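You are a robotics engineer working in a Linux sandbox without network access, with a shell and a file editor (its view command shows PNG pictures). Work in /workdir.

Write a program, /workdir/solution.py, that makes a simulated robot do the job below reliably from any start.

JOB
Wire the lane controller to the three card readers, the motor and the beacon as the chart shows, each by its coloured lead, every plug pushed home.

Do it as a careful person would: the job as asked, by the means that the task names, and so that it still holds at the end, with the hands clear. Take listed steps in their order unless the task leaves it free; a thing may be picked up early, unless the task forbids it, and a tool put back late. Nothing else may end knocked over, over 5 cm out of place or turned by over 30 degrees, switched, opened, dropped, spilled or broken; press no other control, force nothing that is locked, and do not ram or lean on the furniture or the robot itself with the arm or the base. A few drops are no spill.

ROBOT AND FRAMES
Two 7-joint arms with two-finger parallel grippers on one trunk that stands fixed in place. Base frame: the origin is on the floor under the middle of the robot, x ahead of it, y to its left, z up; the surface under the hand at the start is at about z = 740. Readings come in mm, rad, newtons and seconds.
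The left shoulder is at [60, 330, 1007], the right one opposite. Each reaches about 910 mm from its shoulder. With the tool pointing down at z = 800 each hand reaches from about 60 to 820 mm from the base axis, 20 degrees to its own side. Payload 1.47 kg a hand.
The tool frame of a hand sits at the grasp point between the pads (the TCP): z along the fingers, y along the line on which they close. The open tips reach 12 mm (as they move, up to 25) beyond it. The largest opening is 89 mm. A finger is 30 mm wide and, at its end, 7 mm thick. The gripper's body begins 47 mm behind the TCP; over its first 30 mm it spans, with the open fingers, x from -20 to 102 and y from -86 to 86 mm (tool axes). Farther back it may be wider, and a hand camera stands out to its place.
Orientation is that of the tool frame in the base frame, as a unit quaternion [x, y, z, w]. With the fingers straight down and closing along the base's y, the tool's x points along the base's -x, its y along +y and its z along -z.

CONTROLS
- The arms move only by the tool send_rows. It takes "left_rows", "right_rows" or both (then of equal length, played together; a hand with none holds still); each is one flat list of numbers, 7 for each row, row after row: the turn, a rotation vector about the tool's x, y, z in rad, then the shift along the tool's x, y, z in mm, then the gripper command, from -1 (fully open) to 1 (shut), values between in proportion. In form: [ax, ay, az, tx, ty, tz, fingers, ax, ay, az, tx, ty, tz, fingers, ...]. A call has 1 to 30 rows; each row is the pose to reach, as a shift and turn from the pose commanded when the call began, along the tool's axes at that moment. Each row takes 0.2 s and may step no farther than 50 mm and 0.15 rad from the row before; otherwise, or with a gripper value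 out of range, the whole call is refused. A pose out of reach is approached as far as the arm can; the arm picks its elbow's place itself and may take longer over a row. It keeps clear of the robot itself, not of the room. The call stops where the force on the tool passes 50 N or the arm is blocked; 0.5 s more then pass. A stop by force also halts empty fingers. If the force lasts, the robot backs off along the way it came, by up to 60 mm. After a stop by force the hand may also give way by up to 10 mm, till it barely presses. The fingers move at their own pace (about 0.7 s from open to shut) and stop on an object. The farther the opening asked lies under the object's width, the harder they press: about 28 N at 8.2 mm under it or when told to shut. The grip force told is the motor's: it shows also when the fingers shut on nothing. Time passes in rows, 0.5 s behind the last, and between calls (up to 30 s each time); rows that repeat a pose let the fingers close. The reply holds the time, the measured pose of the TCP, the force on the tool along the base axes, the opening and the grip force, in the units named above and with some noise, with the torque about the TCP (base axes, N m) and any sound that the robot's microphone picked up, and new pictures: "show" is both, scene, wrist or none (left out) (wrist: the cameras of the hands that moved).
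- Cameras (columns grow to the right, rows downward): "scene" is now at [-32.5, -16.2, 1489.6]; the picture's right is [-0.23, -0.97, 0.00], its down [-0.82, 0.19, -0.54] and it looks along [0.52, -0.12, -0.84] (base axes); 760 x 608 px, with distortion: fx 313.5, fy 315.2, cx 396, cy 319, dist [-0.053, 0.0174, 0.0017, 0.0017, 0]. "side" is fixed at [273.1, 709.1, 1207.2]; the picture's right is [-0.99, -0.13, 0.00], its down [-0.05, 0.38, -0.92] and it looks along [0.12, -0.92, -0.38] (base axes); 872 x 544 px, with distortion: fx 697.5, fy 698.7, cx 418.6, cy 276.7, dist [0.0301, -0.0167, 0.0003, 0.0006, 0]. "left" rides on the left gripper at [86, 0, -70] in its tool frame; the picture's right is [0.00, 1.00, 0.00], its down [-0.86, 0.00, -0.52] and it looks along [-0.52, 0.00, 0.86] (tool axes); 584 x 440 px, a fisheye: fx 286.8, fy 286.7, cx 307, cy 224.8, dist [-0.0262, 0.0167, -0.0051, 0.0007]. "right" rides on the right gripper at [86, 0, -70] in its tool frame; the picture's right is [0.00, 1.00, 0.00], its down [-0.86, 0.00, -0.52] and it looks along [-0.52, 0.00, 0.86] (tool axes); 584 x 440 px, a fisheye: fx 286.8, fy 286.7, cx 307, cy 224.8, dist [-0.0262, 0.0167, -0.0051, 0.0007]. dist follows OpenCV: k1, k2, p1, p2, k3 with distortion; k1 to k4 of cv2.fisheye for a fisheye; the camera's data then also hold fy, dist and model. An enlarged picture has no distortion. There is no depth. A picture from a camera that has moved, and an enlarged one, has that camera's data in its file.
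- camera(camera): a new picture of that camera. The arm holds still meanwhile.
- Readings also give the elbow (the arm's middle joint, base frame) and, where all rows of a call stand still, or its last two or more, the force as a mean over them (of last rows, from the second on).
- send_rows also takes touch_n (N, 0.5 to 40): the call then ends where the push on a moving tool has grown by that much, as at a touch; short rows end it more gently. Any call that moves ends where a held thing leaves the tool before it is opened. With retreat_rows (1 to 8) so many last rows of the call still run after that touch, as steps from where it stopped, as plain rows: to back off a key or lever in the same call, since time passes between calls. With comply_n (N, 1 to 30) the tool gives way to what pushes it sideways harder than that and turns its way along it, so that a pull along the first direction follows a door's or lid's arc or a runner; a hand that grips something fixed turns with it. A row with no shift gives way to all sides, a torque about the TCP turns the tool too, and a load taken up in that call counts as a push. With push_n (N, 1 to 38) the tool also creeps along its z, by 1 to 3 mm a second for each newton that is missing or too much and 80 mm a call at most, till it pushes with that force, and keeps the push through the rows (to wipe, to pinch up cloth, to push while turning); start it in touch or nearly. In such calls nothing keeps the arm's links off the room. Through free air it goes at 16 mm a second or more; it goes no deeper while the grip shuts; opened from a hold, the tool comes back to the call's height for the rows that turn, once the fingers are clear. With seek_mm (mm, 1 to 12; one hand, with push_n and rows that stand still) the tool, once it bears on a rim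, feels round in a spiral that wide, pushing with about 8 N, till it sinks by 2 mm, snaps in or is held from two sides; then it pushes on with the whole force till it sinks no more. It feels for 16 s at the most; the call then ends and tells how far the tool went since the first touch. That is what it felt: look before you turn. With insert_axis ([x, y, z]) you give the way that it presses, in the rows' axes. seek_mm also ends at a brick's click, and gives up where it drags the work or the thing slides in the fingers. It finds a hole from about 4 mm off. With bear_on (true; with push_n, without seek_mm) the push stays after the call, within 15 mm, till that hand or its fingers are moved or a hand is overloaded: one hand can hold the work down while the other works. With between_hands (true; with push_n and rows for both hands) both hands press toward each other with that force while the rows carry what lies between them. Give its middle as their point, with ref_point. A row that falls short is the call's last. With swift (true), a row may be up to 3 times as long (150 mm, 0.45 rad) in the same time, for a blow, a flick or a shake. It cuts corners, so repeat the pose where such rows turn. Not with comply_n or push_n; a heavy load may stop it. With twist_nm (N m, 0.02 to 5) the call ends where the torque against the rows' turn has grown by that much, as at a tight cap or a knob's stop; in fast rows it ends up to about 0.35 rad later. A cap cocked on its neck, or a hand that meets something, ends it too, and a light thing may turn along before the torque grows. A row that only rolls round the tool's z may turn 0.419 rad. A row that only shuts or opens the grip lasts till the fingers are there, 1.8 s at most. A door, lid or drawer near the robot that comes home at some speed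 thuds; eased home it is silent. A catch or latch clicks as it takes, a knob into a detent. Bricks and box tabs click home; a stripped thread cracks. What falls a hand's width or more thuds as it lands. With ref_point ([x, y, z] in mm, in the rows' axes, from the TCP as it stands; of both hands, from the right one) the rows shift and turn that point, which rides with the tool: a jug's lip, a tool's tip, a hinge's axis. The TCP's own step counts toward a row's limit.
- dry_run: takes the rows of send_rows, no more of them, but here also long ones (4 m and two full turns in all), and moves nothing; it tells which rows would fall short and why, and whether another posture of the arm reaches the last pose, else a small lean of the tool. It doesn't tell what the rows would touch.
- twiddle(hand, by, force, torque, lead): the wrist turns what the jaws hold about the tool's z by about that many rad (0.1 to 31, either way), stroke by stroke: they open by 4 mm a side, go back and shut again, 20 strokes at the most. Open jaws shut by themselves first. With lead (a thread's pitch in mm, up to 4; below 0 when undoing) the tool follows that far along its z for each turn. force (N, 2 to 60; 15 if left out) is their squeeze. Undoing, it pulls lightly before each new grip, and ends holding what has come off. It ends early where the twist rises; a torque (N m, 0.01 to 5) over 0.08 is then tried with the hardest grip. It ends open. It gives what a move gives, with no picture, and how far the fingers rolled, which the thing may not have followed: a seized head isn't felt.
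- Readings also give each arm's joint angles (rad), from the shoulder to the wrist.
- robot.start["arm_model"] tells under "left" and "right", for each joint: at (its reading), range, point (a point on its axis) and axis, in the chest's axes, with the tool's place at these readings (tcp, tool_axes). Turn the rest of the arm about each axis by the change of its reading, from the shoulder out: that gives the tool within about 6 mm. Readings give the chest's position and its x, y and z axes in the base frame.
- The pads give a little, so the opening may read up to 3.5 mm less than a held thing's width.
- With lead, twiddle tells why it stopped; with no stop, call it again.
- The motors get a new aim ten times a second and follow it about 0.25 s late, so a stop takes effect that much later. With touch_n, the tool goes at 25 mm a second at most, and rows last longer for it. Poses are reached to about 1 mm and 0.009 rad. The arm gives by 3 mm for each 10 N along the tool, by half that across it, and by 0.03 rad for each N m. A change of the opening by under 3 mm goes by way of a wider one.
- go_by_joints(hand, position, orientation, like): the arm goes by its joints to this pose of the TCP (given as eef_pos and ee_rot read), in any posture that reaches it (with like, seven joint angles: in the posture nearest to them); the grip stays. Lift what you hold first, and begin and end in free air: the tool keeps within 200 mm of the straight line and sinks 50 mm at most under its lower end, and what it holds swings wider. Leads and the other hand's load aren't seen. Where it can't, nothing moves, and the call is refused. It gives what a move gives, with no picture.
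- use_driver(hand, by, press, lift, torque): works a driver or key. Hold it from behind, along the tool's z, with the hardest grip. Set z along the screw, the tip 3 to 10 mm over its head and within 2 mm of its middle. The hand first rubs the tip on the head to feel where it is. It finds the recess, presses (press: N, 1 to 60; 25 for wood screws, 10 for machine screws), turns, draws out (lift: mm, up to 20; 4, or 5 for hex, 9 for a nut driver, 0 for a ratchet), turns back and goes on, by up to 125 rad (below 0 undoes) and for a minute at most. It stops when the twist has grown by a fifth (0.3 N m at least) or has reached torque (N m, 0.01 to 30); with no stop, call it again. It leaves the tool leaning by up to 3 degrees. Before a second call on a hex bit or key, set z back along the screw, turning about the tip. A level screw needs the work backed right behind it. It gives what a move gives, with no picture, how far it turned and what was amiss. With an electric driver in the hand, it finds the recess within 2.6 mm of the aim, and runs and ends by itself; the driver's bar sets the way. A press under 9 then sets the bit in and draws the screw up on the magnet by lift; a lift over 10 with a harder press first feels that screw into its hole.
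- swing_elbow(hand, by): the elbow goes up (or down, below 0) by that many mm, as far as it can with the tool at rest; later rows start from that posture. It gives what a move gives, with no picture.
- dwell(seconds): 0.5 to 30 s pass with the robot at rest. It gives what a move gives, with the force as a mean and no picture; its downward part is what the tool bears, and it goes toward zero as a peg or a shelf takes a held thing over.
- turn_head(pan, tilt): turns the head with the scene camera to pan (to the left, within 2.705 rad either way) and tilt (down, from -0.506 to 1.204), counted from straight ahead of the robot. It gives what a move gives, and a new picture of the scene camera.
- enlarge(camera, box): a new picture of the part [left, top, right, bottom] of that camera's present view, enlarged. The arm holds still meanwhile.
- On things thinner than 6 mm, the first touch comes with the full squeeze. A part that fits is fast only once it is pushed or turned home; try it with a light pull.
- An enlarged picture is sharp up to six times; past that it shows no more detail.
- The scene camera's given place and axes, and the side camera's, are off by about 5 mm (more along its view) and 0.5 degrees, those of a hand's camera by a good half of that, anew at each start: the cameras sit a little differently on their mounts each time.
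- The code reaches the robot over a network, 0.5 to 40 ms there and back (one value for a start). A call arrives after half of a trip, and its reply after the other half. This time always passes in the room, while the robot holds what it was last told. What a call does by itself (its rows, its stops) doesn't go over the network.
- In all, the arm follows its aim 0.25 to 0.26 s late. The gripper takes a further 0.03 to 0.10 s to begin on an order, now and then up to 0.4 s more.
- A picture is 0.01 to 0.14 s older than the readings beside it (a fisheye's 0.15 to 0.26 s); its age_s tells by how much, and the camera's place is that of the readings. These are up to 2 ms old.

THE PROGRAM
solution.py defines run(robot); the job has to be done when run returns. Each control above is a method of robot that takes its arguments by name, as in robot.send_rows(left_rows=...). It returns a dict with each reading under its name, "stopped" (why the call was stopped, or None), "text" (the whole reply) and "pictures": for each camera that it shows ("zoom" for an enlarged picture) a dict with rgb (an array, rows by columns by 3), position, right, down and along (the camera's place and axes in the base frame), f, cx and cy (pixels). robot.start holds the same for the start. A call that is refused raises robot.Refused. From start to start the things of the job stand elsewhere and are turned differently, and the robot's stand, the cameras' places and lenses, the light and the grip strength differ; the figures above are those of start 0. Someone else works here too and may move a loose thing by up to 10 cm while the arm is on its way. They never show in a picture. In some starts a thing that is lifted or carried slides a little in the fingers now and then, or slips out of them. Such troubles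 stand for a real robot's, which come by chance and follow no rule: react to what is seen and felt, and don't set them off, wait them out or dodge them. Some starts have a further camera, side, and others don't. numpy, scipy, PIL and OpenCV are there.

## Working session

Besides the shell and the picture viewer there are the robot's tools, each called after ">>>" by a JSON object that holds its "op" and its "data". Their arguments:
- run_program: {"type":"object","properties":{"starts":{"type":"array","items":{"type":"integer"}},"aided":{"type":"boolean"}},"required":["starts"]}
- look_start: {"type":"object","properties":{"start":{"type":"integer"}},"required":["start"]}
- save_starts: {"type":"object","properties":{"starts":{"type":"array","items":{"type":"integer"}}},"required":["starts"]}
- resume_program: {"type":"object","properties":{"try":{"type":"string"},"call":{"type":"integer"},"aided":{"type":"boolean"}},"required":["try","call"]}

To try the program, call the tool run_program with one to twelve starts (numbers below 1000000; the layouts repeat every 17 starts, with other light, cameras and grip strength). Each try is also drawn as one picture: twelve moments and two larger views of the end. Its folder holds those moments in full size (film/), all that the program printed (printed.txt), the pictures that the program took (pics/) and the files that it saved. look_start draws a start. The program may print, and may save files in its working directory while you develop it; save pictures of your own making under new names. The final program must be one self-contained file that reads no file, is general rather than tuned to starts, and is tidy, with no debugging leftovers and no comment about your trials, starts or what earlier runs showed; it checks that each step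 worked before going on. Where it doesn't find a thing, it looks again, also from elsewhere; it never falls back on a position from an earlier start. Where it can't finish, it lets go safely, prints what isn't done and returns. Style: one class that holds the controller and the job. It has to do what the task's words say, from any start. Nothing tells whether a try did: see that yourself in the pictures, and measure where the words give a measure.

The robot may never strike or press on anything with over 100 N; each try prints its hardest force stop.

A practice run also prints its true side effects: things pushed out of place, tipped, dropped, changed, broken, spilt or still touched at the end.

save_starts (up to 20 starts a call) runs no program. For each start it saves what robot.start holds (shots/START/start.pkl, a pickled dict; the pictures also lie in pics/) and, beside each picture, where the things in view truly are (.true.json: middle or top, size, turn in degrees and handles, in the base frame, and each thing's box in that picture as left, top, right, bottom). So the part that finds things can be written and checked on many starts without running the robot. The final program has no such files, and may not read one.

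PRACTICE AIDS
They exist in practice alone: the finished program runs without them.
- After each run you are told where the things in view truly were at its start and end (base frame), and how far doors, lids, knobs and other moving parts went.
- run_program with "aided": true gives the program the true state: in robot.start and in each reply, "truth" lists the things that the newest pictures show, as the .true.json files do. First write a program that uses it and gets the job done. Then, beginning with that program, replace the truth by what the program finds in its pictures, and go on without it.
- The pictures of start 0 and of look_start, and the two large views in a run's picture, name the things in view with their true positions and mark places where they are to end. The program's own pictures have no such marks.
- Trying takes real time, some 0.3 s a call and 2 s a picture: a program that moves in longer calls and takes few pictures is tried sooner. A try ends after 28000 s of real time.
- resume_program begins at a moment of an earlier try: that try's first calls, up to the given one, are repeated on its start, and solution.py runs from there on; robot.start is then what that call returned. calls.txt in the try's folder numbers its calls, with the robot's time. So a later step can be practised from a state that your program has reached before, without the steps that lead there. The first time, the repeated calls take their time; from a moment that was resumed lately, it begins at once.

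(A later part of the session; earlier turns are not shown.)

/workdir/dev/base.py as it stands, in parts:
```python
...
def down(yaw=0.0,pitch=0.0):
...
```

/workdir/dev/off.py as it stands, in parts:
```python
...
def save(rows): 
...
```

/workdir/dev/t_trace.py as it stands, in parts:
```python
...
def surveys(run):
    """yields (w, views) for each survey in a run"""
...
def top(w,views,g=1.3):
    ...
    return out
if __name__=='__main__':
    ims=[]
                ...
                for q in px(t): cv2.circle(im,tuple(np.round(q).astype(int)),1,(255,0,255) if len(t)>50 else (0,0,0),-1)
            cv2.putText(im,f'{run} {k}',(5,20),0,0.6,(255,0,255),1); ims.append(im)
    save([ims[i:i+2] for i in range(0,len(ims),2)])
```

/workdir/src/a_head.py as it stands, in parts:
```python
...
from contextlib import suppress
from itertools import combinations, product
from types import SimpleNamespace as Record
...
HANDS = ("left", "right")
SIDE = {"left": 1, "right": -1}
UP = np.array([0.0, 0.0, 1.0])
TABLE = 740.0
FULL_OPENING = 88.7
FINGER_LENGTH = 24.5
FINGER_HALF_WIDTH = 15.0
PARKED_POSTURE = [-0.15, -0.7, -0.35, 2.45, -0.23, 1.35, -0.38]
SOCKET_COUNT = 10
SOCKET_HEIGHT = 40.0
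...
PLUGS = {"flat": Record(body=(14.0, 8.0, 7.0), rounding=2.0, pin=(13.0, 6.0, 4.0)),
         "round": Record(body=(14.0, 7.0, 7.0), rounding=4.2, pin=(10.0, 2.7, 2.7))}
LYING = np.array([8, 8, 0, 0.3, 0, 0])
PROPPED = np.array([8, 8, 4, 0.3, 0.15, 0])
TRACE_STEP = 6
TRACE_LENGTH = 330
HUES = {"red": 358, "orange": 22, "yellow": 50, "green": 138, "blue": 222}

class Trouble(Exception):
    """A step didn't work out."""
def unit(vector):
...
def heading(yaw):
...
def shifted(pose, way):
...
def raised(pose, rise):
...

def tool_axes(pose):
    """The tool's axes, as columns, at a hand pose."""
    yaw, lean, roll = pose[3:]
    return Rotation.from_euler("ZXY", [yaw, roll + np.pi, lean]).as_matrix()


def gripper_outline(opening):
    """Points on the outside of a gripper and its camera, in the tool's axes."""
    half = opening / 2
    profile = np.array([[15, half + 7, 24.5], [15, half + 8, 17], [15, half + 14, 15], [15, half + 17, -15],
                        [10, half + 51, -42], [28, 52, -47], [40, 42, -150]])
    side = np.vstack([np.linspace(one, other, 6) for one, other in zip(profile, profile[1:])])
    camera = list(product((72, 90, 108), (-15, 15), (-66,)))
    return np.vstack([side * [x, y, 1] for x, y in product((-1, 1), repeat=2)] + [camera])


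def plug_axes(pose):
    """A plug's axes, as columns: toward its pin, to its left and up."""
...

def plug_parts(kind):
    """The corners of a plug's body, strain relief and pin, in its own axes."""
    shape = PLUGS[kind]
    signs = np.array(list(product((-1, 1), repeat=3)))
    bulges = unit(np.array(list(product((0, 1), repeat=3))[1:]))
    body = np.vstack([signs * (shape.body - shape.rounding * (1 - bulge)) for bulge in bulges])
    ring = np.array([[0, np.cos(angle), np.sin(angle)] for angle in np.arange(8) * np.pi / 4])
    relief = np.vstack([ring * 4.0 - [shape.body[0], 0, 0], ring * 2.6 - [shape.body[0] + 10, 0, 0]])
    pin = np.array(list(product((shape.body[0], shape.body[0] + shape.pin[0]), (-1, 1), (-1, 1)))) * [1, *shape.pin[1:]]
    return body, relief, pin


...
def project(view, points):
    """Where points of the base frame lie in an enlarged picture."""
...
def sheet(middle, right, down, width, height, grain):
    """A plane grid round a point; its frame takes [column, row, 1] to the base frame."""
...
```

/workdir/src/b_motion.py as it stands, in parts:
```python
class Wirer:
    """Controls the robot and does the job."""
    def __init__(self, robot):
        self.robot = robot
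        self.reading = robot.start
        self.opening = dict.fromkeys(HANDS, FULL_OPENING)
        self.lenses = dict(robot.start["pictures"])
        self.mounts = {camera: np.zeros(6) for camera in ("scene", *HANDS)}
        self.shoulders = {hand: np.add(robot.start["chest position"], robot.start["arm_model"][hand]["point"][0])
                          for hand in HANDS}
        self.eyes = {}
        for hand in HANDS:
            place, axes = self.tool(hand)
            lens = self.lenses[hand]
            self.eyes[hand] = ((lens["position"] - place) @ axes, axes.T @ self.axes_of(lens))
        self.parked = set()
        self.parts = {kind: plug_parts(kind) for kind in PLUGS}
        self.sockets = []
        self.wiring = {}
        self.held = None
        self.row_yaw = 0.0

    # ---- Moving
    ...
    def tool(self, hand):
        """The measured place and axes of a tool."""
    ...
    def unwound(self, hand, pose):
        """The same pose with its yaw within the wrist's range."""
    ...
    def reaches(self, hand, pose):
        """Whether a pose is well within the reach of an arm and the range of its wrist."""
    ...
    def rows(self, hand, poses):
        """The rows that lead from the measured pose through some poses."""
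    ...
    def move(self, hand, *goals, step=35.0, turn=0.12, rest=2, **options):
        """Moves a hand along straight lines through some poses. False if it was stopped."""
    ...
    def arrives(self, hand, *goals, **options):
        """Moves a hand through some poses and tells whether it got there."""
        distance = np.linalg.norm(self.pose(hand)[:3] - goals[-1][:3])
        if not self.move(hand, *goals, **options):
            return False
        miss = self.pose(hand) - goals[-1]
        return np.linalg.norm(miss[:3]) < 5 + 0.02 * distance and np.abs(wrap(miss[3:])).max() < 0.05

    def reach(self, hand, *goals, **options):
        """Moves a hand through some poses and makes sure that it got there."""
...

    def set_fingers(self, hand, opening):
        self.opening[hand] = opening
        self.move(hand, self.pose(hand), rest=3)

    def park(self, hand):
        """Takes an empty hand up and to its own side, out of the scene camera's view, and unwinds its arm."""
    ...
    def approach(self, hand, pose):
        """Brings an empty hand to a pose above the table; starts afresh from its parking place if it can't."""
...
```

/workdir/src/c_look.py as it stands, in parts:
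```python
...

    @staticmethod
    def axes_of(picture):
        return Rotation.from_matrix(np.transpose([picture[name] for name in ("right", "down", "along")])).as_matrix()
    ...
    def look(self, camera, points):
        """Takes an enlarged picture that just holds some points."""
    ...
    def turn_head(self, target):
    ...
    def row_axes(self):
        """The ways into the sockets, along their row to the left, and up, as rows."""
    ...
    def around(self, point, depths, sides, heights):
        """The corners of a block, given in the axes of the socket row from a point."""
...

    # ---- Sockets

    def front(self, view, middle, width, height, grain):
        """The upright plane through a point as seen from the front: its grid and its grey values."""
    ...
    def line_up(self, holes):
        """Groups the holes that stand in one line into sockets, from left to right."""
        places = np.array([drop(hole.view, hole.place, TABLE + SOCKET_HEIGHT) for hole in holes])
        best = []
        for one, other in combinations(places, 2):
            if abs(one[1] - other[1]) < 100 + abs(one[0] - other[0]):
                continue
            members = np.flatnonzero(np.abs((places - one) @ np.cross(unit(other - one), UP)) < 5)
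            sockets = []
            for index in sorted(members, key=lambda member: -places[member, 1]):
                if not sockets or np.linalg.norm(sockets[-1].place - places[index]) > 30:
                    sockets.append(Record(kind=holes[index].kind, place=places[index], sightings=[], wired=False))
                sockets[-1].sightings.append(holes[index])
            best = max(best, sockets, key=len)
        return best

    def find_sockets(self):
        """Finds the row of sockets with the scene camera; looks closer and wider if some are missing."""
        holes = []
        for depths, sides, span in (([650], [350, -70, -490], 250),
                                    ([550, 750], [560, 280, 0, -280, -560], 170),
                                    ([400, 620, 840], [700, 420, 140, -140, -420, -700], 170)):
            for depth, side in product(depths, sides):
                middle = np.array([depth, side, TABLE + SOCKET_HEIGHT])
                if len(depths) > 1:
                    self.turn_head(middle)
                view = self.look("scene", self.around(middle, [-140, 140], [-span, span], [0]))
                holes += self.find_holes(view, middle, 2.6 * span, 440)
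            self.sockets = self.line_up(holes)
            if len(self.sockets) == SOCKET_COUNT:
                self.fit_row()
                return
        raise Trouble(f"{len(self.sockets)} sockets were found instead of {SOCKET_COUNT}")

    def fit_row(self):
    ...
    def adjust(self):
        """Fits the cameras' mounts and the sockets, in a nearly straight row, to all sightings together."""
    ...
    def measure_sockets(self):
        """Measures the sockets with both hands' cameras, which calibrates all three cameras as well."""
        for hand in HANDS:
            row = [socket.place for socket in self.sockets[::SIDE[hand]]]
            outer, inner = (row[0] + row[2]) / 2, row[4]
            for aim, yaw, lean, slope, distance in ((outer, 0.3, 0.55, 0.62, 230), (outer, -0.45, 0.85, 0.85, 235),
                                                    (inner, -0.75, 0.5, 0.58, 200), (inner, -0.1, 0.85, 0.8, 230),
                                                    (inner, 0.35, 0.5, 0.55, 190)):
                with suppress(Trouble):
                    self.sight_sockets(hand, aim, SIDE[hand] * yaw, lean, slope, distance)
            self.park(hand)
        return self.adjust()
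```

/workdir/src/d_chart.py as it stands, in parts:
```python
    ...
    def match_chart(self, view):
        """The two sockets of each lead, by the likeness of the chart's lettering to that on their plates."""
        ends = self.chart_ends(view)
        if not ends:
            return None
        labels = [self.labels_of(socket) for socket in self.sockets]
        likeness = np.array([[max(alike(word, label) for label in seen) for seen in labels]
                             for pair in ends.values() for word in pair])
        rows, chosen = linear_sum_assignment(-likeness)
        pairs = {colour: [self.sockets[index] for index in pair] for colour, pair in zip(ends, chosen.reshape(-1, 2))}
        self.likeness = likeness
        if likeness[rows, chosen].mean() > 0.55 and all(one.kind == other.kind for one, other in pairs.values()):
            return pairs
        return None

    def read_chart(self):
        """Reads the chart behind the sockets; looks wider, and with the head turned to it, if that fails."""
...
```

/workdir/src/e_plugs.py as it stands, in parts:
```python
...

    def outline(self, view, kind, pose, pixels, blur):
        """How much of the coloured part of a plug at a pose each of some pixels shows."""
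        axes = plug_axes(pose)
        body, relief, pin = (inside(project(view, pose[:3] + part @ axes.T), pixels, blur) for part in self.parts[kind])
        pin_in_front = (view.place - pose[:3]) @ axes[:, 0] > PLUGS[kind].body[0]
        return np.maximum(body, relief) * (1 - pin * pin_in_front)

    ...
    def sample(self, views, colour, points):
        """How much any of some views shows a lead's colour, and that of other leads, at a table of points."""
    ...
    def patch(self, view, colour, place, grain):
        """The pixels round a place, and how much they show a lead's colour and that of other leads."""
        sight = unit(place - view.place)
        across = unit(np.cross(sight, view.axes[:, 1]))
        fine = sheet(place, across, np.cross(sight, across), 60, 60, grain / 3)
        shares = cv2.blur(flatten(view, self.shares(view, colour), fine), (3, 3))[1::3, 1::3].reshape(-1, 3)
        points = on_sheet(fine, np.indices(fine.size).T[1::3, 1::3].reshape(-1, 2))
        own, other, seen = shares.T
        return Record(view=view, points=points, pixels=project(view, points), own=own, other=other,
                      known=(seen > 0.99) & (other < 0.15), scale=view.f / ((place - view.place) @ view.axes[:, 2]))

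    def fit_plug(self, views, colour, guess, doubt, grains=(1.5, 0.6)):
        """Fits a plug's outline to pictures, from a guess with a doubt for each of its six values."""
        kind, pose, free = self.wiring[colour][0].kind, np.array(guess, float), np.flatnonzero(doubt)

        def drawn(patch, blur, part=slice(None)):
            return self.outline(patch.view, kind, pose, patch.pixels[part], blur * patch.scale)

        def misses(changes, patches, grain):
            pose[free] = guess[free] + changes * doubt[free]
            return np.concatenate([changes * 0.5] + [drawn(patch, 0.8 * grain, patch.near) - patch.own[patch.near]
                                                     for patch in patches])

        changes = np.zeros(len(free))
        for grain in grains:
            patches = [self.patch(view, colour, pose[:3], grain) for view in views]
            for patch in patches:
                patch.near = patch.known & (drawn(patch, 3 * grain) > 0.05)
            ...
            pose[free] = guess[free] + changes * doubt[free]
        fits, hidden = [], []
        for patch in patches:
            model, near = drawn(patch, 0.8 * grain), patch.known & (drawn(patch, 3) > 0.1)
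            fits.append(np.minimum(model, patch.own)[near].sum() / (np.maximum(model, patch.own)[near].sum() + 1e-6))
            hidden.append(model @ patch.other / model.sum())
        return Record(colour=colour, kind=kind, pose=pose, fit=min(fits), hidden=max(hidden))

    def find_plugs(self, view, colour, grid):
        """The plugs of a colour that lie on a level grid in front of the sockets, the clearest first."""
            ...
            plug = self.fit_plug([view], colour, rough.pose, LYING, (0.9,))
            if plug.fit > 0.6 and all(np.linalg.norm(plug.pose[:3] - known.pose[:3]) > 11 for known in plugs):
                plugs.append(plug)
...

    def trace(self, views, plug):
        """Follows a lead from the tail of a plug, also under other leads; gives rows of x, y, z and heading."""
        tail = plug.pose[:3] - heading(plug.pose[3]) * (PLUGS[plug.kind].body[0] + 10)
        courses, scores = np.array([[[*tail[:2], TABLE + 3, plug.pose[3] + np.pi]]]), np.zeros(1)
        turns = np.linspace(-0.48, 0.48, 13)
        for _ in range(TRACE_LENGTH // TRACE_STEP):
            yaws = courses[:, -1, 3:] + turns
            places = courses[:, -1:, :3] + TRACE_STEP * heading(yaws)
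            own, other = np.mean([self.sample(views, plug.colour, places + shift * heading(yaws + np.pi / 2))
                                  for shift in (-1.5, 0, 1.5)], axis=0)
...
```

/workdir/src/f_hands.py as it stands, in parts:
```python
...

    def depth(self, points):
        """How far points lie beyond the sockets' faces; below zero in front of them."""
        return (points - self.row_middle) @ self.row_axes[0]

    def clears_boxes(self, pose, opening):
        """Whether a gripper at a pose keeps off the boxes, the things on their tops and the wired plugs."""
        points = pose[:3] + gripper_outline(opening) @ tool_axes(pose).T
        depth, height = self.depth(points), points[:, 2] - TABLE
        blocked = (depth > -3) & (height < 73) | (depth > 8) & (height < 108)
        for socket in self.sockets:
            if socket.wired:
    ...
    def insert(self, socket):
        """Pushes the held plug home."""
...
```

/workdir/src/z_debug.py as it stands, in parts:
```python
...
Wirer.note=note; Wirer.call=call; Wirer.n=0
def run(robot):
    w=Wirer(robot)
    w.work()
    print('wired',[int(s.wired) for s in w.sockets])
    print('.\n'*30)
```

View /workdir/v/t.png

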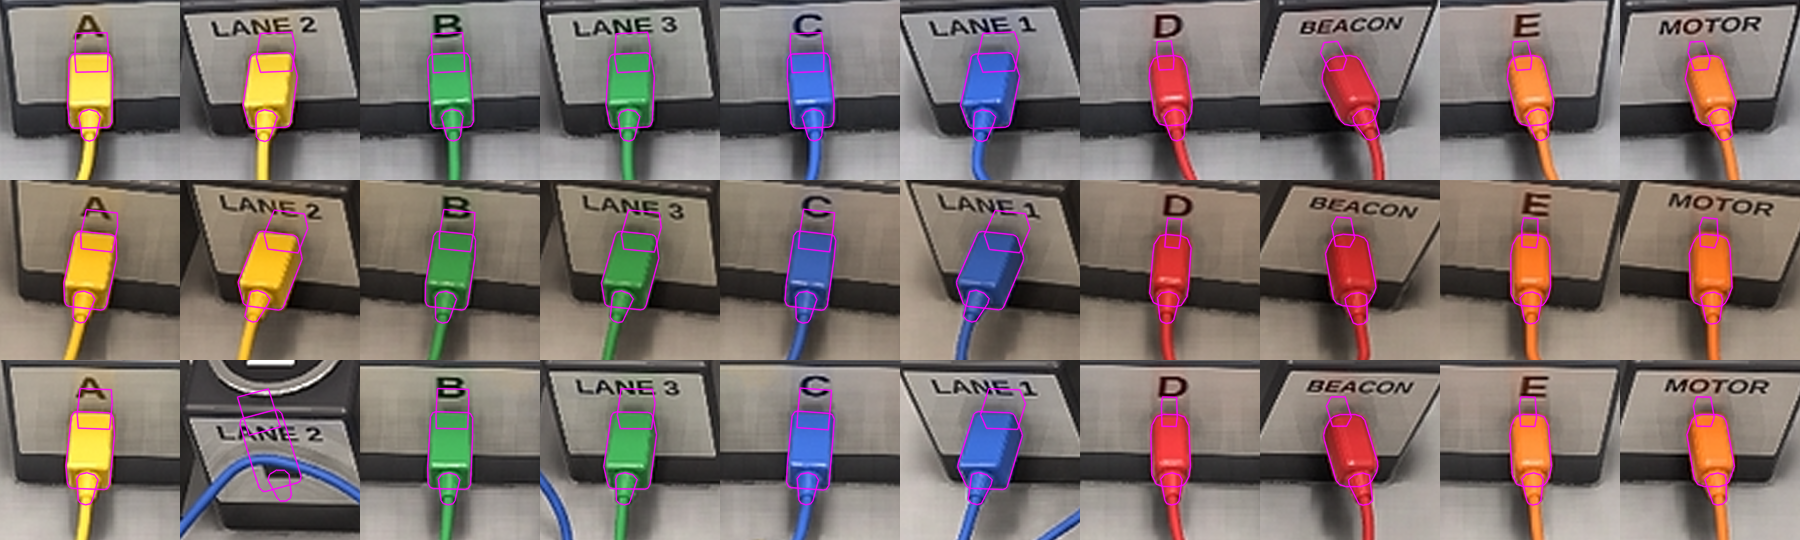

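```bash
cd /workdir && cp -r src src_v1 && python3 - <<'E'
s=open('src/a_head.py').read()
s=s.replace('FULL_OPENING = 88.7\n','FULL_OPENING = 88.7\nWORK_OPENING = 24.0\n')
s=s.replace('TRACE_STEP = 6\nTRACE_LENGTH = 330\n','HELD = np.array([8, 8, 0, 0.3, 0.15, 0])\nRELIEF_LENGTH = 10.0\nLEAD_REACH = 440\nTRACE_STEP = 6\n')
s=s.replace('shape.body[0] + 10, 0, 0]','shape.body[0] + RELIEF_LENGTH, 0, 0]')
s=s.replace('''def gripper_outline(opening):
    """Points on the outside of a gripper and its camera, in the tool's axes."""
    half = opening / 2
''','''@cache
def gripper_outline():
    """Points on the outside of a gripper and its camera, in the tool's axes."""
    half = WORK_OPENING / 2
''')
s=s.replace('def plug_parts(kind):','@cache\ndef plug_parts(kind):')
s=s.replace('from itertools import combinations, product','from functools import cache\nfrom itertools import combinations, islice, product')
s=s.replace('''def tool_axes(pose):''','''def apart(one, other):
    return np.linalg.norm(one[:3] - other[:3])


def footprint(place, yaw, alongs, acrosses):
    """A level table of points round a place: the points, and how far each is along and across a heading."""
    along, across = np.meshgrid(alongs, acrosses)
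    return place + along[..., None] * heading(yaw) + across[..., None] * heading(yaw + np.pi / 2), along, across


def tool_axes(pose):''')
open('src/a_head.py','w').write(s)

s=open('src/b_motion.py').read()
s=s.replace('''        self.parts = {kind: plug_parts(kind) for kind in PLUGS}
        self.sockets = []
        self.wiring = {}
        self.held = None
        self.row_yaw = 0.0
''','''        self.row_yaw, self.row_middle = 0.0, None
        self.sockets = []
        self.wiring = {}
        self.overview = []
        self.held = None
        self.setbacks = []
        self.standing = []
''')
s=s.replace('''distance = np.linalg.norm(self.pose(hand)[:3] - goals[-1][:3])''','''distance = apart(self.pose(hand), goals[-1])''')
s=s.replace('''    def set_fingers(self, hand, opening):
        self.opening[hand] = opening
        self.move(hand, self.pose(hand), rest=3)
''','''    def ease(self, hand, *goals):
        """Takes a hand gently and exactly through some poses nearby, unless something is in the way."""
        if self.move(hand, *goals, step=4, touch_n=5) or apart(self.pose(hand), goals[-1]) < 2.5:
            self.move(hand, goals[-1])
        if apart(self.pose(hand), goals[-1]) > 2.5 or np.linalg.norm(self.reading[f"{hand}_force"]) > 7:
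            raise Trouble(f"the {hand} hand met something")

    def set_fingers(self, hand, opening):
        """Opens or shuts a hand and gives the opening that it then has."""
        self.opening[hand] = opening
        self.move(hand, self.pose(hand), rest=3)
        return self.reading[f"{hand}_width"]
''')
open('src/b_motion.py','w').write(s)

s=open('src/c_look.py').read()
s=s.replace('''sightings=[], wired=False))''','''sightings=[],
                                          pushed=False, wired=False))''')
s=s.replace('''    # ---- Sockets
''','''    def depth(self, points):
        """How far points lie beyond the sockets' faces; below zero in front of them."""
        return (points - self.row_middle) @ self.row_axes[0]

    def side(self, points):
        """How far points lie to the left of the middle of the socket row."""
        return (points - self.row_middle) @ self.row_axes[1]

    # ---- Sockets
''')
s=s.replace('''        self.fit_row()
        return fit
''','''        self.fit_row()
''').replace('        return self.adjust()','        self.adjust()')
open('src/c_look.py','w').write(s)
s=open('src/d_chart.py').read().replace('        self.likeness = likeness\n','')
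open('src/d_chart.py','w').write(s)

s=open('src/e_plugs.py').read()
s=s.replace('self.parts[kind]','plug_parts(kind)').replace('''    def outline(self, view,''','''    @staticmethod
    def outline(view,''')
s=s.replace('''        fits, hidden = [], []''','''        fits = []''').replace('''            hidden.append(model @ patch.other / model.sum())
''','').replace('fit=min(fits), hidden=max(hidden))','fit=min(fits), socket=None, crowding=0)')
s=s.replace('''points=points, pixels=project(view, points), own=own, other=other,
                      known=(seen > 0.99) & (other < 0.15), scale=view.f / ((place - view.place) @ view.axes[:, 2]))''','''pixels=project(view, points), own=own, known=(seen > 0.99) & (other < 0.15),
                      scale=view.f / ((place - view.place) @ view.axes[:, 2]))''')
s=s.replace('''"""The pixels round a place, and how much they show a lead's colour and that of other leads."""''','''"""The pixels round a place, how much they show a lead's colour, and which no other lead hides."""''')
s=s.replace('np.linalg.norm(plug.pose[:3] - known.pose[:3]) > 11','apart(plug.pose, known.pose) > 11')
s=s.replace('def trace(self, views, plug):','def trace(self, plug, length):').replace('(PLUGS[plug.kind].body[0] + 10)','(PLUGS[plug.kind].body[0] + RELIEF_LENGTH)')
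s=s.replace('range(TRACE_LENGTH // TRACE_STEP)','range(length // TRACE_STEP)').replace('self.sample(views, plug.colour, places + shift','self.sample(self.overview, plug.colour, places + shift')
s+='''    def far_end(self, plug):
        """A stand-in for the unseen plug at the other end of a lead, where that lead is last seen."""
        course = self.trace(plug, LEAD_REACH)
        own, _ = self.sample(self.overview, plug.colour, course[None, :, :3])
        x, y, _, yaw = course[np.flatnonzero(own > 0.5).max(initial=0)]
        return Record(**{**vars(plug), "pose": np.array([x, y, TABLE + 7, yaw, 0, 0]), "socket": None, "crowding": 100})

    def crowding(self, view, plug):
        """The area of leads that lie across a plug, or where the fingers would come down beside it."""
        points, along, across = footprint(plug.pose[:3] - 3 * UP, plug.pose[3], np.arange(-21, 25), np.arange(-20, 21))
        own, other = self.sample([view], plug.colour, points)
        itself = self.outline(view, plug.kind, plug.pose, project(view, points).reshape(-1, 2),
                              view.f / apart(view.place, plug.pose)).reshape(own.shape) > 0.02
        zone = np.where(along > 11, np.abs(across) < 6, (along > -16) | (np.abs(across) > 6))
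        return int((zone & (own * ~itself + other > 0.5)).sum())

    def pinch_crowding(self, views, colour, spot, yaw):
        """The area of leads where fingers would come down at a spot of a lead, other than that stretch of it."""
        points, _, _ = footprint(spot[:3], yaw, np.arange(-8, 27), np.arange(-21, 22))
        own, other = self.sample(views, colour, points)
        along, across = ((points - spot[:3]) @ heading(spot[3] + turn) for turn in (0, np.pi / 2))
        return int((own * (np.abs(across) > 5 + along ** 2 / 35) + other > 0.5).sum())

'''
open('src/e_plugs.py','w').write(s)

open('src/f_hands.py','w').write('''    # ---- Grips

    def clears_boxes(self, pose):
        """Whether a gripper at a pose keeps off the boxes, the things on them, the chart and the wired plugs."""
        points = pose[:3] + gripper_outline() @ tool_axes(pose).T
        depth, height = self.depth(points), points[:, 2] - TABLE
        taken = [self.side(socket.place) for socket in self.sockets if socket.wired]
        in_line = (np.abs(self.side(points)[:, None] - taken) < 11).any(axis=1)
        return not ((depth > -48) & (height < 50) & in_line | (depth > -3) & (height < 73)
                    | (depth > 8) & (height < 108) | (depth > 110)).any()

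    def can_take(self, hand, pose):
        return self.reaches(hand, pose) and self.clears_boxes(pose)

    @staticmethod
    def hold_for(lean):
        """A grip on a plug's body, with the fingertips just off the table and a little behind its front."""
        ahead = FINGER_HALF_WIDTH * np.cos(lean) + FINGER_LENGTH * np.sin(lean) - 10
        below = FINGER_LENGTH * np.cos(lean) + FINGER_HALF_WIDTH * np.sin(lean) - 5.2
        return Record(lean=lean, offset=np.array([ahead, 0, -below]) @ tool_axes([0, 0, 0, 0, lean, 0]))

    @staticmethod
    def hand_at(plug_pose, hold):
        """The pose of a hand that has a plug at some pose."""
        pose = np.array([*plug_pose[:4], hold.lean - plug_pose[4], 0])
        return shifted(pose, -tool_axes(pose) @ hold.offset)

    @staticmethod
    def pinch_at(place, yaw, lean, roll=0.0):
        """The pose of a hand that has the lowest corners of its pads over a place, just off the table."""
        axes = tool_axes([*place, yaw, lean, roll])
        x, y, _ = place - axes @ [3 - FINGER_HALF_WIDTH, 0, FINGER_LENGTH]
        return np.array([x, y, TABLE + 1.1 - (gripper_outline() @ axes[2]).min(), yaw, lean, roll])

    def hold_on(self, hand, plug_pose):
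        """The grip that a hand has on a plug at some pose, which the pads keep in their middle."""
        pose = self.pose(hand)
        return Record(lean=pose[4] + plug_pose[4], offset=(plug_pose[:3] - pose[:3]) @ tool_axes(pose) * [1, 0, 1])

    def held_pose(self):
        """The pose of the plug that is held."""
        pose, hold = self.pose(self.held.hand), self.held.hold
        return np.array([*(pose[:3] + tool_axes(pose) @ hold.offset), pose[3], hold.lean - pose[4], 0])

    def seat(self, socket, back=0.0, up=0.0):
        """The pose of a plug that is home in a socket, or so far back and up from there."""
        place = self.around(socket.place, [-PLUGS[socket.kind].body[0] - back], [0], [up])[0]
        return np.array([*place, self.row_yaw, 0, 0])

    # ---- Handling

    def hover(self, hand, grip, back, place, span):
        """Looks at a place with a hand that stands above a grip and so far back from it."""
        self.opening[hand] = WORK_OPENING
        pose = shifted(grip, 62 * UP - back * heading(grip[3]))
        if not all(self.clears_boxes(shifted(pose, way * heading(grip[3]))) for way in (0, back / 2, back)):
            pose[2] = max(pose[2], TABLE + 145)
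        self.approach(hand, pose)
        return self.look(hand, self.around(place, [-span, span], [-span, span], [0]))

    def take(self, hand, grip):
        """Lowers a hovering hand to a grip and shuts it; gives the width of what it holds."""
        if not self.clears_boxes(grip):
            raise Trouble(f"the {hand} hand has no room there")
        self.reach(hand, raised(grip, self.pose(hand)[2] - grip[2]), raised(grip, 22))
        self.ease(hand, grip)
        return self.set_fingers(hand, 0)

    def let_go(self, hand):
        """Opens a hand a little and draws it back along its fingers."""
        self.held = None
        self.set_fingers(hand, WORK_OPENING)
        self.move(hand, shifted(self.pose(hand), -35 * self.tool(hand)[1][:, 2]), step=12, rest=0)

    def inspect(self, hand, plug, hold):
        """Measures a plug with a hand's camera: from behind, and from the front unless it is in a socket."""
        views = [self.hover(hand, self.hand_at(plug.pose, hold), 100, plug.pose[:3], 70)]
        found = self.find_plugs(views[0], plug.colour, sheet(plug.pose[:3], *self.row_axes[:2], 140, 140, 0.7))
        seen = min(found, key=lambda other: apart(other.pose, plug.pose), default=None)
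        if seen is None or apart(seen.pose, plug.pose) > 30:
            raise Trouble(f"a {plug.colour} plug isn't where it was seen")
        if not plug.socket:
            views.append(self.hover(hand, self.hand_at(seen.pose, hold), 0, seen.pose[:3], 40))
            seen = self.fit_plug(views, plug.colour, seen.pose, PROPPED)
            if not TABLE + 4 < seen.pose[2] < TABLE + 25:
                raise Trouble(f"a {plug.colour} plug doesn't lie on the table")
            if seen.pose[2] < TABLE + 10.5:
                seen.pose[[2, 4]] = TABLE + 7, 0
        seen.crowding = max(self.crowding(view, seen) for view in views)
        return seen

    def pick(self, step):
        """Takes a plug by its body, if no lead would be caught with it."""
        hand, hold = step.hand, self.hold_for(step.lean)
        plug = self.inspect(hand, step.plug, hold)
        if plug.crowding > min(12 + 15 * self.setbacks_at(step.plug.pose), 60):
            raise Trouble(f"a lead lies across or beside a {plug.colour} plug")
        width = self.take(hand, self.hand_at(plug.pose, hold))
        _, broad, narrow = 2 * np.array(PLUGS[plug.kind].body)
        if abs(width - narrow) < min(abs(width - broad), 1.0):
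            self.standing.append(plug.pose)
            raise Trouble(f"a {plug.colour} plug stands on its narrow side")
        if abs(width - broad) > 1.5:
            raise Trouble(f"the {hand} hand didn't get hold of a {plug.colour} plug")
        origin = self.seat(step.socket, 130, 7 - SOCKET_HEIGHT) if step.plug.socket else plug.pose
        self.held = Record(hand=hand, colour=plug.colour, hold=self.hold_on(hand, plug.pose), origin=origin)

    def carry(self, plug_pose):
        """Lifts the held plug over the wired ones and brings it to a pose, without tugging at its lead."""
        start, end = (np.array([*pose[:2], TABLE + 68, pose[3], 0, 0]) for pose in (self.held_pose(), plug_pose))
        clear = [shifted(pose, -max(self.depth(pose[:3]) + 60, 0) * self.row_axes[0]) for pose in (start, end)]
        way = [self.hand_at(pose, self.held.hold) for pose in (start, *clear, end, plug_pose)]
        self.reach(self.held.hand, *way, step=12, turn=0.1, touch_n=5)

    def check_hold(self):
        """Looks whether the held plug has slid in the fingers, and allows for it if it is by little."""
        hand, pose = self.held.hand, self.held_pose()
        seen = self.fit_plug([self.look(hand, self.around(pose[:3], [-30, 30], [-30, 30], [0]))], self.held.colour, pose, HELD)
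        slide = (seen.pose[:3] - pose[:3]) @ heading(pose[3])
        if seen.fit < 0.55 or not -3.5 < slide < 9:
            raise Trouble(f"the {self.held.colour} plug has slid in the fingers")
        if abs(slide) > 1.5:
            self.held.hold = self.hold_on(hand, shifted(pose, slide * heading(pose[3])))

    def push(self, socket):
        """Feels the held plug into the socket before it and pushes till it snaps home; else draws it back."""
        hand, pin = self.held.hand, PLUGS[socket.kind].pin[0]
        for width in (4, 7):
            reply = self.call("send_rows", **self.rows(hand, [self.pose(hand)] * 30), push_n=15, seek_mm=width,
                              insert_axis=(self.row_axes[0] @ self.tool(hand)[1]).tolist())
            if any(line.startswith("heard") and "snap" in line for line in reply["text"].splitlines()):
                socket.pushed = True
                return
            ready = self.hand_at(self.seat(socket, pin + 4), self.held.hold)
            way = (ready[:3] - self.pose(hand)[:3]) @ self.row_axes[0]
            self.reach(hand, shifted(self.pose(hand), way * self.row_axes[0]), ready, step=4)
        raise Trouble(f"the {self.held.colour} plug didn't snap home")

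    def wire(self, step):
        """Takes a plug to its socket and pushes it home. It comes down close to the face, to push leads aside."""
        self.pick(step)
        if not step.plug.socket:
            pin = PLUGS[step.socket.kind].pin[0]
            self.carry(self.seat(step.socket, pin + 19, 24))
            self.check_hold()
            self.ease(step.hand, *(self.hand_at(self.seat(step.socket, pin + 3.5, up), self.held.hold) for up in (18, 0)))
        self.push(step.socket)
        self.setbacks.clear()

    def put_back(self):
        """Lays the held plug back where it lay, or else straight down."""
        try:
            self.carry(raised(self.held.origin, 1))
        except Trouble:
            pose = self.held_pose()
            pose[2] = TABLE + 8
            self.move(self.held.hand, self.hand_at(pose, self.held.hold), step=5, touch_n=5)

    def tow(self, step):
        """Pinches a lead behind a plug that can't be taken as it lies, and draws that plug to a free place."""
        hand, colour = step.hand, step.plug.colour
        eye = step.grip[:3] + tool_axes(step.grip) @ self.eyes[hand][0]
        view = self.hover(hand, step.grip, (eye - step.place[:3]) @ heading(step.grip[3]), step.place[:3], 50)
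        points, _, across = footprint(step.place[:3], step.place[3], np.arange(-5, 6), np.arange(-16, 16.1, 0.5))
        cover = np.convolve(self.sample([view], colour, points)[0].mean(axis=1), np.ones(7) / 7, "same")
        best = np.argmax(cover - 0.02 * np.abs(across[:, 0]))
        way = points[best].mean(axis=0) - step.place[:3]
        if cover[best] < 0.55 or self.pinch_crowding([view], colour, shifted(step.place, way), step.grip[3]) > 12:
            raise Trouble(f"the {colour} lead doesn't lie free where it was to be pinched")
        grip = shifted(step.grip, way)
        if not 1.5 < self.take(hand, grip) < 6:
            raise Trouble(f"the {hand} hand didn't get hold of the {colour} lead")
        self.reach(hand, raised(grip, 22), raised(step.landing, 22), raised(step.landing, 3), step=8, turn=0.08, touch_n=4)

''')

open('src/g_job.py','w').write('''    # ---- Taking stock

    def in_sockets(self):
        """Looks which of the plugs that were pushed in are home. Gives those that are in, home or not."""
        plugs = []
        for colour, sockets in self.wiring.items():
            for socket in filter(lambda socket: socket.pushed, sockets):
                view = self.overview[int(self.side(socket.place) < 0)]
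                plug = self.fit_plug([view], colour, self.seat(socket, 3), LYING, (1.5, 0.9))
                out = -self.depth(plug.pose[:3]) - PLUGS[socket.kind].body[0]
                socket.pushed = plug.fit > 0.4 and out < PLUGS[socket.kind].pin[0]
                socket.wired = socket.pushed and out < 2
                plug.pose, plug.socket = self.seat(socket, out), socket
                plugs += [plug] * int(socket.pushed)
        return plugs

    def add_loose(self, plugs, views, sides):
        """Adds to some plugs the clearest ones that views of the table show, up to two of each colour."""
        for colour in self.wiring:
            found = []
            for view, side in zip(views, sides):
                middle = self.around([*self.row_middle[:2], TABLE + 7], [-200], [side], [0])[0]
                if sum(plug.colour == colour for plug in plugs) < 2:
                    found += [(plug, view) for plug in
                              self.find_plugs(view, colour, sheet(middle, *self.row_axes[:2], 460, 700, 1.0))]
            for plug, view in sorted(found, key=lambda sighting: -sighting[0].fit):
                mates = [other for other in plugs if other.colour == colour]
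                if len(mates) < 2 and all(apart(plug.pose, mate.pose) > 11 for mate in mates):
                    plug.crowding = self.crowding(view, plug)
                    plugs.append(plug)

    def look_from_above(self, hand, side):
        """A view of one side of the table from a hand."""
        middle = self.around([*self.row_middle[:2], TABLE], [-200], [side], [0])[0]
        self.opening[hand] = FULL_OPENING
        self.approach(hand, np.array([*self.around(middle, [-90], [0], [270])[0], self.row_yaw, 0.5, 0]))
        view = self.look(hand, self.around(middle, [-200, 200], [-330, 330], [0]))
        self.park(hand)
        return view

    def survey(self):
        """Finds all plugs with the scene camera; looks for missing ones with the hands, and along their leads."""
        for hand in HANDS:
            self.park(hand)
        middle, sides = [*self.row_middle[:2], TABLE], (230, -230)
        self.overview = [self.look("scene", self.around(middle, [-370, 50], [side - 290, side + 290], [0])) for side in sides]
        plugs = self.in_sockets()
        self.add_loose(plugs, self.overview, sides)
        for hand in HANDS:
            if len(plugs) < SOCKET_COUNT:
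                with suppress(Trouble):
                    self.add_loose(plugs, [self.look_from_above(hand, SIDE[hand] * 280)], [SIDE[hand] * 280])
        return plugs + [self.far_end(plug) for plug in plugs if sum(other.colour == plug.colour for other in plugs) == 1]

    # ---- Planning

    def setbacks_at(self, place):
        """How many steps have failed at a place since the last plug went home."""
        return sum(apart(step.place, place) < 12 for step in self.setbacks)

    def grips(self, plug):
        """Yields each socket, hand and lean with which a plug can be wired from where it is."""
        sockets = [plug.socket] if plug.socket else [socket for socket in self.wiring[plug.colour] if not socket.pushed]
        for socket, hand, lean in product(sockets, HANDS, (0.26, 0.42)):
            hold = self.hold_for(lean)
            if self.reaches(hand, self.hand_at(self.seat(socket), hold)) and self.can_take(hand, self.hand_at(plug.pose, hold)):
                yield socket, hand, lean

    def plan_wiring(self, plug, mate):
        """The handiest way to wire a plug; if its mate is loose too, so that their lead isn't crossed."""
        def cost(grip):
            socket, hand, lean = grip
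            left_socket = self.side(socket.place) == max(self.side(other.place) for other in self.wiring[plug.colour])
            left_plug = (plug.pose[:3] - mate.pose[:3]) @ plug_axes(plug.pose)[:, 1] > 0
            failures = sum((step.hand == hand) + (step.socket is socket) for step in self.setbacks
                           if apart(step.place, plug.pose) < 12)
            return (150 * (left_socket != left_plug) + 300 * lean - 0.05 * SIDE[hand] * socket.place[1] + 50 * failures)

        socket, hand, lean = min(self.grips(plug), key=cost)
        return Record(action=self.wire, plug=plug, place=plug.pose, hand=hand, socket=socket, lean=lean)

    def pinches(self, plug):
        """Yields the ways to pinch a plug's lead where it lies free: near the plug and in line with it first."""
        course = self.trace(plug, 300)
        shown = self.sample(self.overview, plug.colour, course[None, :, :3])[0][0] > 0.5
        spots = [(TRACE_STEP * index, course[index]) for index in np.flatnonzero(shown) if index > 3]
        styles = [(0.26, 0), (0.55, 0), (0.35, 0.4), (0.35, -0.4), (0.55, 0.75), (0.55, -0.75)]
        options = [Record(cost=length + 150 * self.setbacks_at(spot) + 60 * (lean + abs(skew)), length=length,
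                          place=spot, yaw=spot[3] + about, lean=lean, skew=skew)
                   for (length, spot), (lean, skew), about in product(spots, styles, (np.pi, 0))]
        for option in sorted(options, key=lambda option: option.cost):
            grip = self.pinch_at(option.place[:3], option.yaw + option.skew, option.lean)
            if self.clears_boxes(grip) and self.pinch_crowding(self.overview, plug.colour, option.place, grip[3]) < 5:
                hands = [hand for hand in HANDS if self.reaches(hand, grip) and abs(grip[1] - SIDE[hand] * 300) < 520]
                yield from (Record(**vars(option), grip=grip, hand=hand) for hand in hands)

    def free_places(self, colour):
        """Places on the table before the sockets, and for each a cost for the leads and the boxes near it."""
        span = self.side(self.sockets[0].place) + 100
        points, _, _ = footprint([*self.row_middle[:2], TABLE + 7], self.row_yaw, np.arange(-310, -20, 2.0),
                                 np.arange(-span, span, 2.0))
        clutter = cv2.GaussianBlur(self.sample(self.overview, colour, points)[1], (0, 0), 11)
        places, clutter = points[30:-30:7, 30:-30:7].reshape(-1, 3), clutter[30:-30:7, 30:-30:7].ravel()
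        return places, 7000 * clutter + 2 * np.maximum(self.depth(places) + 115, 0)

    def plan_landing(self, plug, mate, pinch, places, costs):
        """Where best to set a pinched lead down. Near the pinch it is stiff; a plug farther off only trails."""
        turns = np.linspace(-1.8, 1.8, 19)
        behind = Rotation.from_rotvec(np.outer(turns, UP)).apply((pinch.place[:3] - plug.pose[:3]) * [1, 1, 0])
        ways = (places - plug.pose[:3]) * [1, 1, 0]
        lengths = np.linalg.norm(ways, axis=1, keepdims=True)
        astray = np.sqrt(np.maximum(lengths ** 2 - np.maximum(ways @ unit(behind).T, 0) ** 2, 0))
        costs = (costs[:, None] + 0.5 * lengths + 120 * np.abs(turns) + 1000 * (lengths < 45)
                 + astray * (0.3 + (pinch.length / 80) ** 2 + min(plug.crowding / 40, 1.5)))
        rolls = (-1) ** len(self.standing) * np.array([0.95, -0.95]) if plug.standing else [0]
        for index, roll in product(np.argsort(costs, axis=None)[:150], rolls):
            place, turn = np.unravel_index(index, costs.shape)
            spot = places[place] + behind[turn]
            if self.depth(spot) < -290 or mate.socket and apart(spot, mate.pose) + pinch.length > LEAD_REACH - 40:
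                continue
            landing = self.unwound(pinch.hand, self.pinch_at(spot, pinch.yaw + turns[turn], pinch.lean, roll))
            way = np.linspace(self.unwound(pinch.hand, pinch.grip), landing, 6)
            laid = Record(colour=plug.colour, socket=None, pose=np.array([*places[place], plug.pose[3] + turns[turn], 0, 0]))
            if (abs(way[-1, 3] - way[0, 3]) < 2.6 and self.can_take(pinch.hand, landing) and any(self.grips(laid))
                    and all(self.clears_boxes(raised(pose, 22)) for pose in way)):
                return Record(action=self.tow, plug=plug, place=pinch.place, hand=pinch.hand, socket=None,
                              grip=pinch.grip, landing=landing, cost=pinch.cost + costs[place, turn])
        return None

    def plan_tow(self, plug, mate):
        """The handiest way to tow a plug to where it can be taken; it is rolled over if it stands on its side."""
        places, costs = self.free_places(plug.colour)
        tows = (self.plan_landing(plug, mate, pinch, places, costs) for pinch in islice(self.pinches(plug), 60))
        return min(islice(filter(None, tows), 8), key=lambda tow: tow.cost, default=None)

    def next_step(self, plugs):
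        """Frees the plugs that lie out of the hands' reach, then works outward from the boxes, lead by lead."""
        tasks = []
        for plug, mate in permutations(plugs, 2):
            if plug.colour != mate.colour or plug.socket and plug.socket.wired:
                continue
            plug.standing = any(apart(plug.pose, pose) < 12 for pose in self.standing)
            rank = -self.depth(plug.pose[:3]) - 300 * bool(mate.socket)
            tows_failed = sum(step.socket is None and step.plug.colour == plug.colour for step in self.setbacks)
            in_reach = any(self.grips(plug))
            if in_reach and not plug.standing:
                tasks.append((rank + min(plug.crowding, 80) + 150 * self.setbacks_at(plug.pose), self.plan_wiring, plug, mate))
            tasks.append((rank + (110 if in_reach else -400) + 110 * tows_failed, self.plan_tow, plug, mate))
        steps = (plan(plug, mate) for _, plan, plug, mate in sorted(tasks, key=lambda task: task[0]))
        return next(filter(None, steps), None)

    # ---- The job

    def prepare(self):
        """Finds and measures the sockets and reads the chart."""
        for hand in HANDS:
            self.park(hand)
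        self.turn_head(np.array([620, -60, TABLE + 30]))
        self.find_sockets()
        self.turn_head(self.row_middle - 100 * self.row_axes[0])
        self.measure_sockets()
        self.wiring = self.read_chart()

    def attempt(self, step):
        """Does a step, and leaves its hand empty and clear whether it works or not."""
        try:
            step.action(step)
        except (Trouble, self.robot.Refused) as trouble:
            print(f"Setback: {trouble}.")
            self.setbacks.append(step)
            if self.held and self.reading[f"{step.hand}_width"] > 8:
                self.put_back()
        finally:
            self.let_go(step.hand)

    def work(self):
        """Does the job, and tells what is left of it."""
        try:
            self.prepare()
            plugs = self.survey()
            for _ in range(MOST_STEPS):
                step = self.next_step(plugs)
                if step is None:
                    break
                self.attempt(step)
                plugs = self.survey()
        except (Trouble, self.robot.Refused) as trouble:
            print(f"Stopped: {trouble}.")
            for hand in HANDS:
                self.park(hand)
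        left = [colour for colour, sockets in self.wiring.items() if not all(socket.wired for socket in sockets)]
        if not self.wiring or left:
            print(f"Not done: these leads aren't wired: {', '.join(left or HUES)}.")
        else:
            print("Done: every plug is home.")
''')
s=open('src/a_head.py').read()
s=s.replace('combinations, islice, product','combinations, islice, permutations, product').replace('TRACE_STEP = 6\n','TRACE_STEP = 6\nMOST_STEPS = 45\n')
open('src/a_head.py','w').write(s)
open('src/z_final.py','w').write('''

def run(robot):
    Wirer(robot).work()
''')
open('src/z_debug.py','w').write('''

import pickle, time
np.set_printoptions(precision=1,suppress=True,linewidth=220)
LOG=open('log.txt','w',buffering=1)
_print=print
def print(*a,**k):
    _print(*a,file=LOG)
    if str(a[0]).startswith(('Done','Not done','Stopped')): _print(*a)
def _p(x): return str(np.round(np.array(x,float)*[1,1,1,57.3,57.3,57.3][:len(x)],1))
def _pl(x): return '%s %s fit %.2f cr %s%s'%(x.colour,_p(x.pose),x.fit,x.crowding,' IN' if x.socket else '')
def _t(w): return '#%d t%.0f'%(w.n,w.reading['time'])
def _true(w,tag):
    r=w.reading
    if w.held and 'truth' in r:
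        g=w.held_pose(); T=[t for t in r['truth'] if t['name']==w.held.colour+' plug']
        if T:
            t=min(T,key=lambda t:np.linalg.norm(t['centre']-g[:3])); print('      TRUE',tag,(t['centre']-g[:3])@plug_axes(g)-[1.5*(w.held.colour not in('red','orange')),0,0],t.get('tilt'))
def _wrap(name,before=None,after=None):
    f=getattr(Wirer,name)
    def g(w,*a,**k):
        if before: before(w,*a,**k)
        r=f(w,*a,**k)
        if after: after(w,r,*a,**k)
        return r
    setattr(Wirer,name,g)
def _survey(w,plugs):
    print(_t(w),'survey wired',''.join(str(int(s.wired)) for s in w.sockets))
    for p in plugs:
        if not(p.socket and p.socket.wired): print('      .',_pl(p))
    d=dict(w.__dict__); d['robot']=None; d['overview']=[]; d['setbacks']=[Record(**{**vars(s),'action':None}) for s in w.setbacks]
    keep=[s.sightings for s in w.sockets]
    for s in w.sockets: s.sightings=[]
    d['reading']={k:v for k,v in w.reading.items() if k!='pictures'}
    d['lenses']={k:{**v,'rgb':v['rgb'][...,:0]} for k,v in w.lenses.items()}
    d['plugs']=plugs; d['zooms']=w.zoom_ids
    pickle.dump(d,open('state_%03d.pkl'%w.n,'wb'))
    w.clock=time.process_time()
def _step(w,s,plugs):
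    if s is None: return
    if s.socket: print(_t(w),'WIRE',_pl(s.plug),'->',[id(x) for x in w.sockets].index(id(s.socket)),s.hand,s.lean)
    else: print(_t(w),'TOW',_pl(s.plug),s.hand,'at',_p(s.place),'grip',_p(s.grip),'to',_p(s.landing),'cost %.0f'%s.cost,'cpu %.1f'%(time.process_time()-w.clock))
def _fit(w,r,views,colour,guess,doubt,*a):
    if doubt is HELD: print('   held',_p([*((r.pose[:3]-guess[:3])@plug_axes(guess)),*(r.pose[3:]-guess[3:])]),'fit %.2f'%r.fit); _true(w,'carried')
    if doubt is PROPPED: print('   propped fit',_pl(r))
_wrap('survey',after=_survey); _wrap('next_step',after=_step); _wrap('fit_plug',after=_fit)
_wrap('inspect',after=lambda w,r,*a:print('  ',_t(w),'inspected',_pl(r)))
_wrap('take',after=lambda w,r,h,g:print('  ',_t(w),'took',r,'miss',_p(w.pose(h)-w.unwound(h,g)),w.reading[h+'_force']))
_wrap('push',after=lambda w,r,s:print('  ',_t(w),'pushed',_p(w.held_pose()-w.seat(s))))
_wrap('look',after=lambda w,r,c,p:setattr(w,'zoom_ids',getattr(w,'zoom_ids',[])+[(w.n,c)]))
_call=Wirer.call
def call(w,control,**a):
    w.n+=1
    try: r=_call(w,control,**a)
    except Exception as e:
        print('   #%d'%w.n,control,'REFUSED',e); raise
    extra=[l for l in r['text'].split('\\n') if l and not l.startswith(('left_','right_','chest','head','time'))]
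    with open('moves.txt','a') as f:
        for h in HANDS:
            if h+'_rows' in a or a.get('hand')==h:
                _print('#%d t%.1f'%(w.n,r['time']),control,h,len(a.get(h+'_rows',[]))//7,_p(w.pose(h)),r[h+'_joint angles'],'w',r[h+'_width'],r[h+'_finger_force'],'F',r[h+'_force'],extra,file=f)
    heard=[l for l in extra if l.startswith('heard') or 'out of reach' in l]
    if (r['stopped'] or heard) and not (heard==['heard: snap'] and 'seek_mm' in a): print('   !#%d'%w.n,control,(r['stopped'] or '')[:150],heard,[(r[h+'_force'],r[h+'_width']) for h in HANDS if h+'_rows' in a],[l for l in extra if 'first touch' in l])
    elif 'seek_mm' in a: print('   snap',r['stopped'][:18],[l[-18:] for l in extra if 'first touch' in l])
    return r
def _goal(w,hand,*goals,**a):
    with open('moves.txt','a') as f: _print('   goal',*(_p(g) for g in goals),file=f)
_wrap('move',before=_goal)
Wirer.call=call; Wirer.n=0
def run(robot):
    w=Wirer(robot)
    w.work()
    L=open('log.txt').read()
    _print('tows',L.count(' TOW '),'setbacks',[l[9:] for l in L.split('\\n') if l.startswith('Setback')])
''')
E
./build.sh && cat > dev/t_plan.py <<'E'
import sys; sys.path.insert(0,'dev')
from t_trace import *
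import time
def draw(w,views,plugs,step,label=''):
    im,px=top(w,views); I=lambda p:tuple(np.round(px(p)).astype(int))
    for p in plugs:
        if not p.socket: cv2.line(im,I(p.pose),I(p.pose[:3]+30*S.heading(p.pose[3])),(0,0,0),1,cv2.LINE_AA)
    if step is not None:
        cv2.circle(im,I(step.plug.pose),16,(255,0,255),1,cv2.LINE_AA)
        if step.socket is None:
            for g,c in ((step.grip,(255,0,255)),(step.landing,(0,255,255))):
                for sg in (1,-1):
                    P=g[:3]+np.array([[x,sg*y,24.5] for x,y in ((-15,12),(15,12),(15,19),(-15,19))])@S.tool_axes(g).T
                    cv2.polylines(im,[np.round(px(P)).astype(np.int32)],True,c,1,cv2.LINE_AA)
            cv2.arrowedLine(im,I(step.grip),I(step.landing),(0,255,255),1,cv2.LINE_AA)
    cv2.putText(im,label,(5,20),0,0.6,(255,0,255),1)
    return im
if __name__=='__main__':
  ims=[]
  for a in sys.argv[1:]:
    run,idx=a.split(':')
    for i,(k,w,views) in enumerate(surveys(run)):
        if str(i) not in idx.split(','): continue
        w.overview=views; w.setbacks=[]; w.standing=[]
        for s in w.sockets: s.pushed=s.wired
        t=time.time(); plugs=w.in_sockets(); w.add_loose(plugs,views,(230,-230)); t1=time.time()
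        step=w.next_step(plugs)
        if step.socket and step.plug.crowding>12: w.setbacks.append(step); step=w.next_step(plugs)
        print(run,k,len(plugs),[(p.colour,p.crowding) for p in plugs if p.crowding],'%.1f %.1f'%(t1-t,time.time()-t1),step.plug.colour,step.socket is None and (step.hand,step.grip,step.landing,step.cost))
        ims.append(draw(w,views,plugs,step,f'{run} {k}'))
  save([ims[i:i+2] for i in range(0,len(ims),2)])
E
rm -f v/t.png; python3 dev/t_plan.py 015_start13:0 012_start8:0,6,7,9 012_start3:0,10 012_start7:4
```

```text
012_start8 30 10 [('yellow', 53), ('yellow', 185)] 5.0 0.0 blue False
012_start8 145 10 [('yellow', 131)] 3.5 1.0 yellow False
012_start8 165 10 [('yellow', 135)] 2.0 0.8 orange FalseTraceback (most recent call last):
  File "/workdir/dev/t_plan.py", line 27, in <module>
    step=w.next_step(plugs)
  File "/workdir/solution.py", line 1076, in g
    if after: after(w,r,*a,**k)
              ~~~~~^^^^^^^^^^^^
  File "/workdir/solution.py", line 1094, in _step
    else: print(_t(w),'TOW',_pl(s.plug),s.hand,'at',_p(s.place),'grip',_p(s.grip),'to',_p(s.landing),'cost %.0f'%s.cost,'cpu %.1f'%(time.process_time()-w.clock))
                                                                                                                                                        ^^^^^^^
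AttributeError: 'Wirer' object has no attribute 'clock'. Did you mean: 'look'?
```

View /workdir/v/t.png

```text
The path /workdir/v/t.png does not exist. Please provide a valid path.
```

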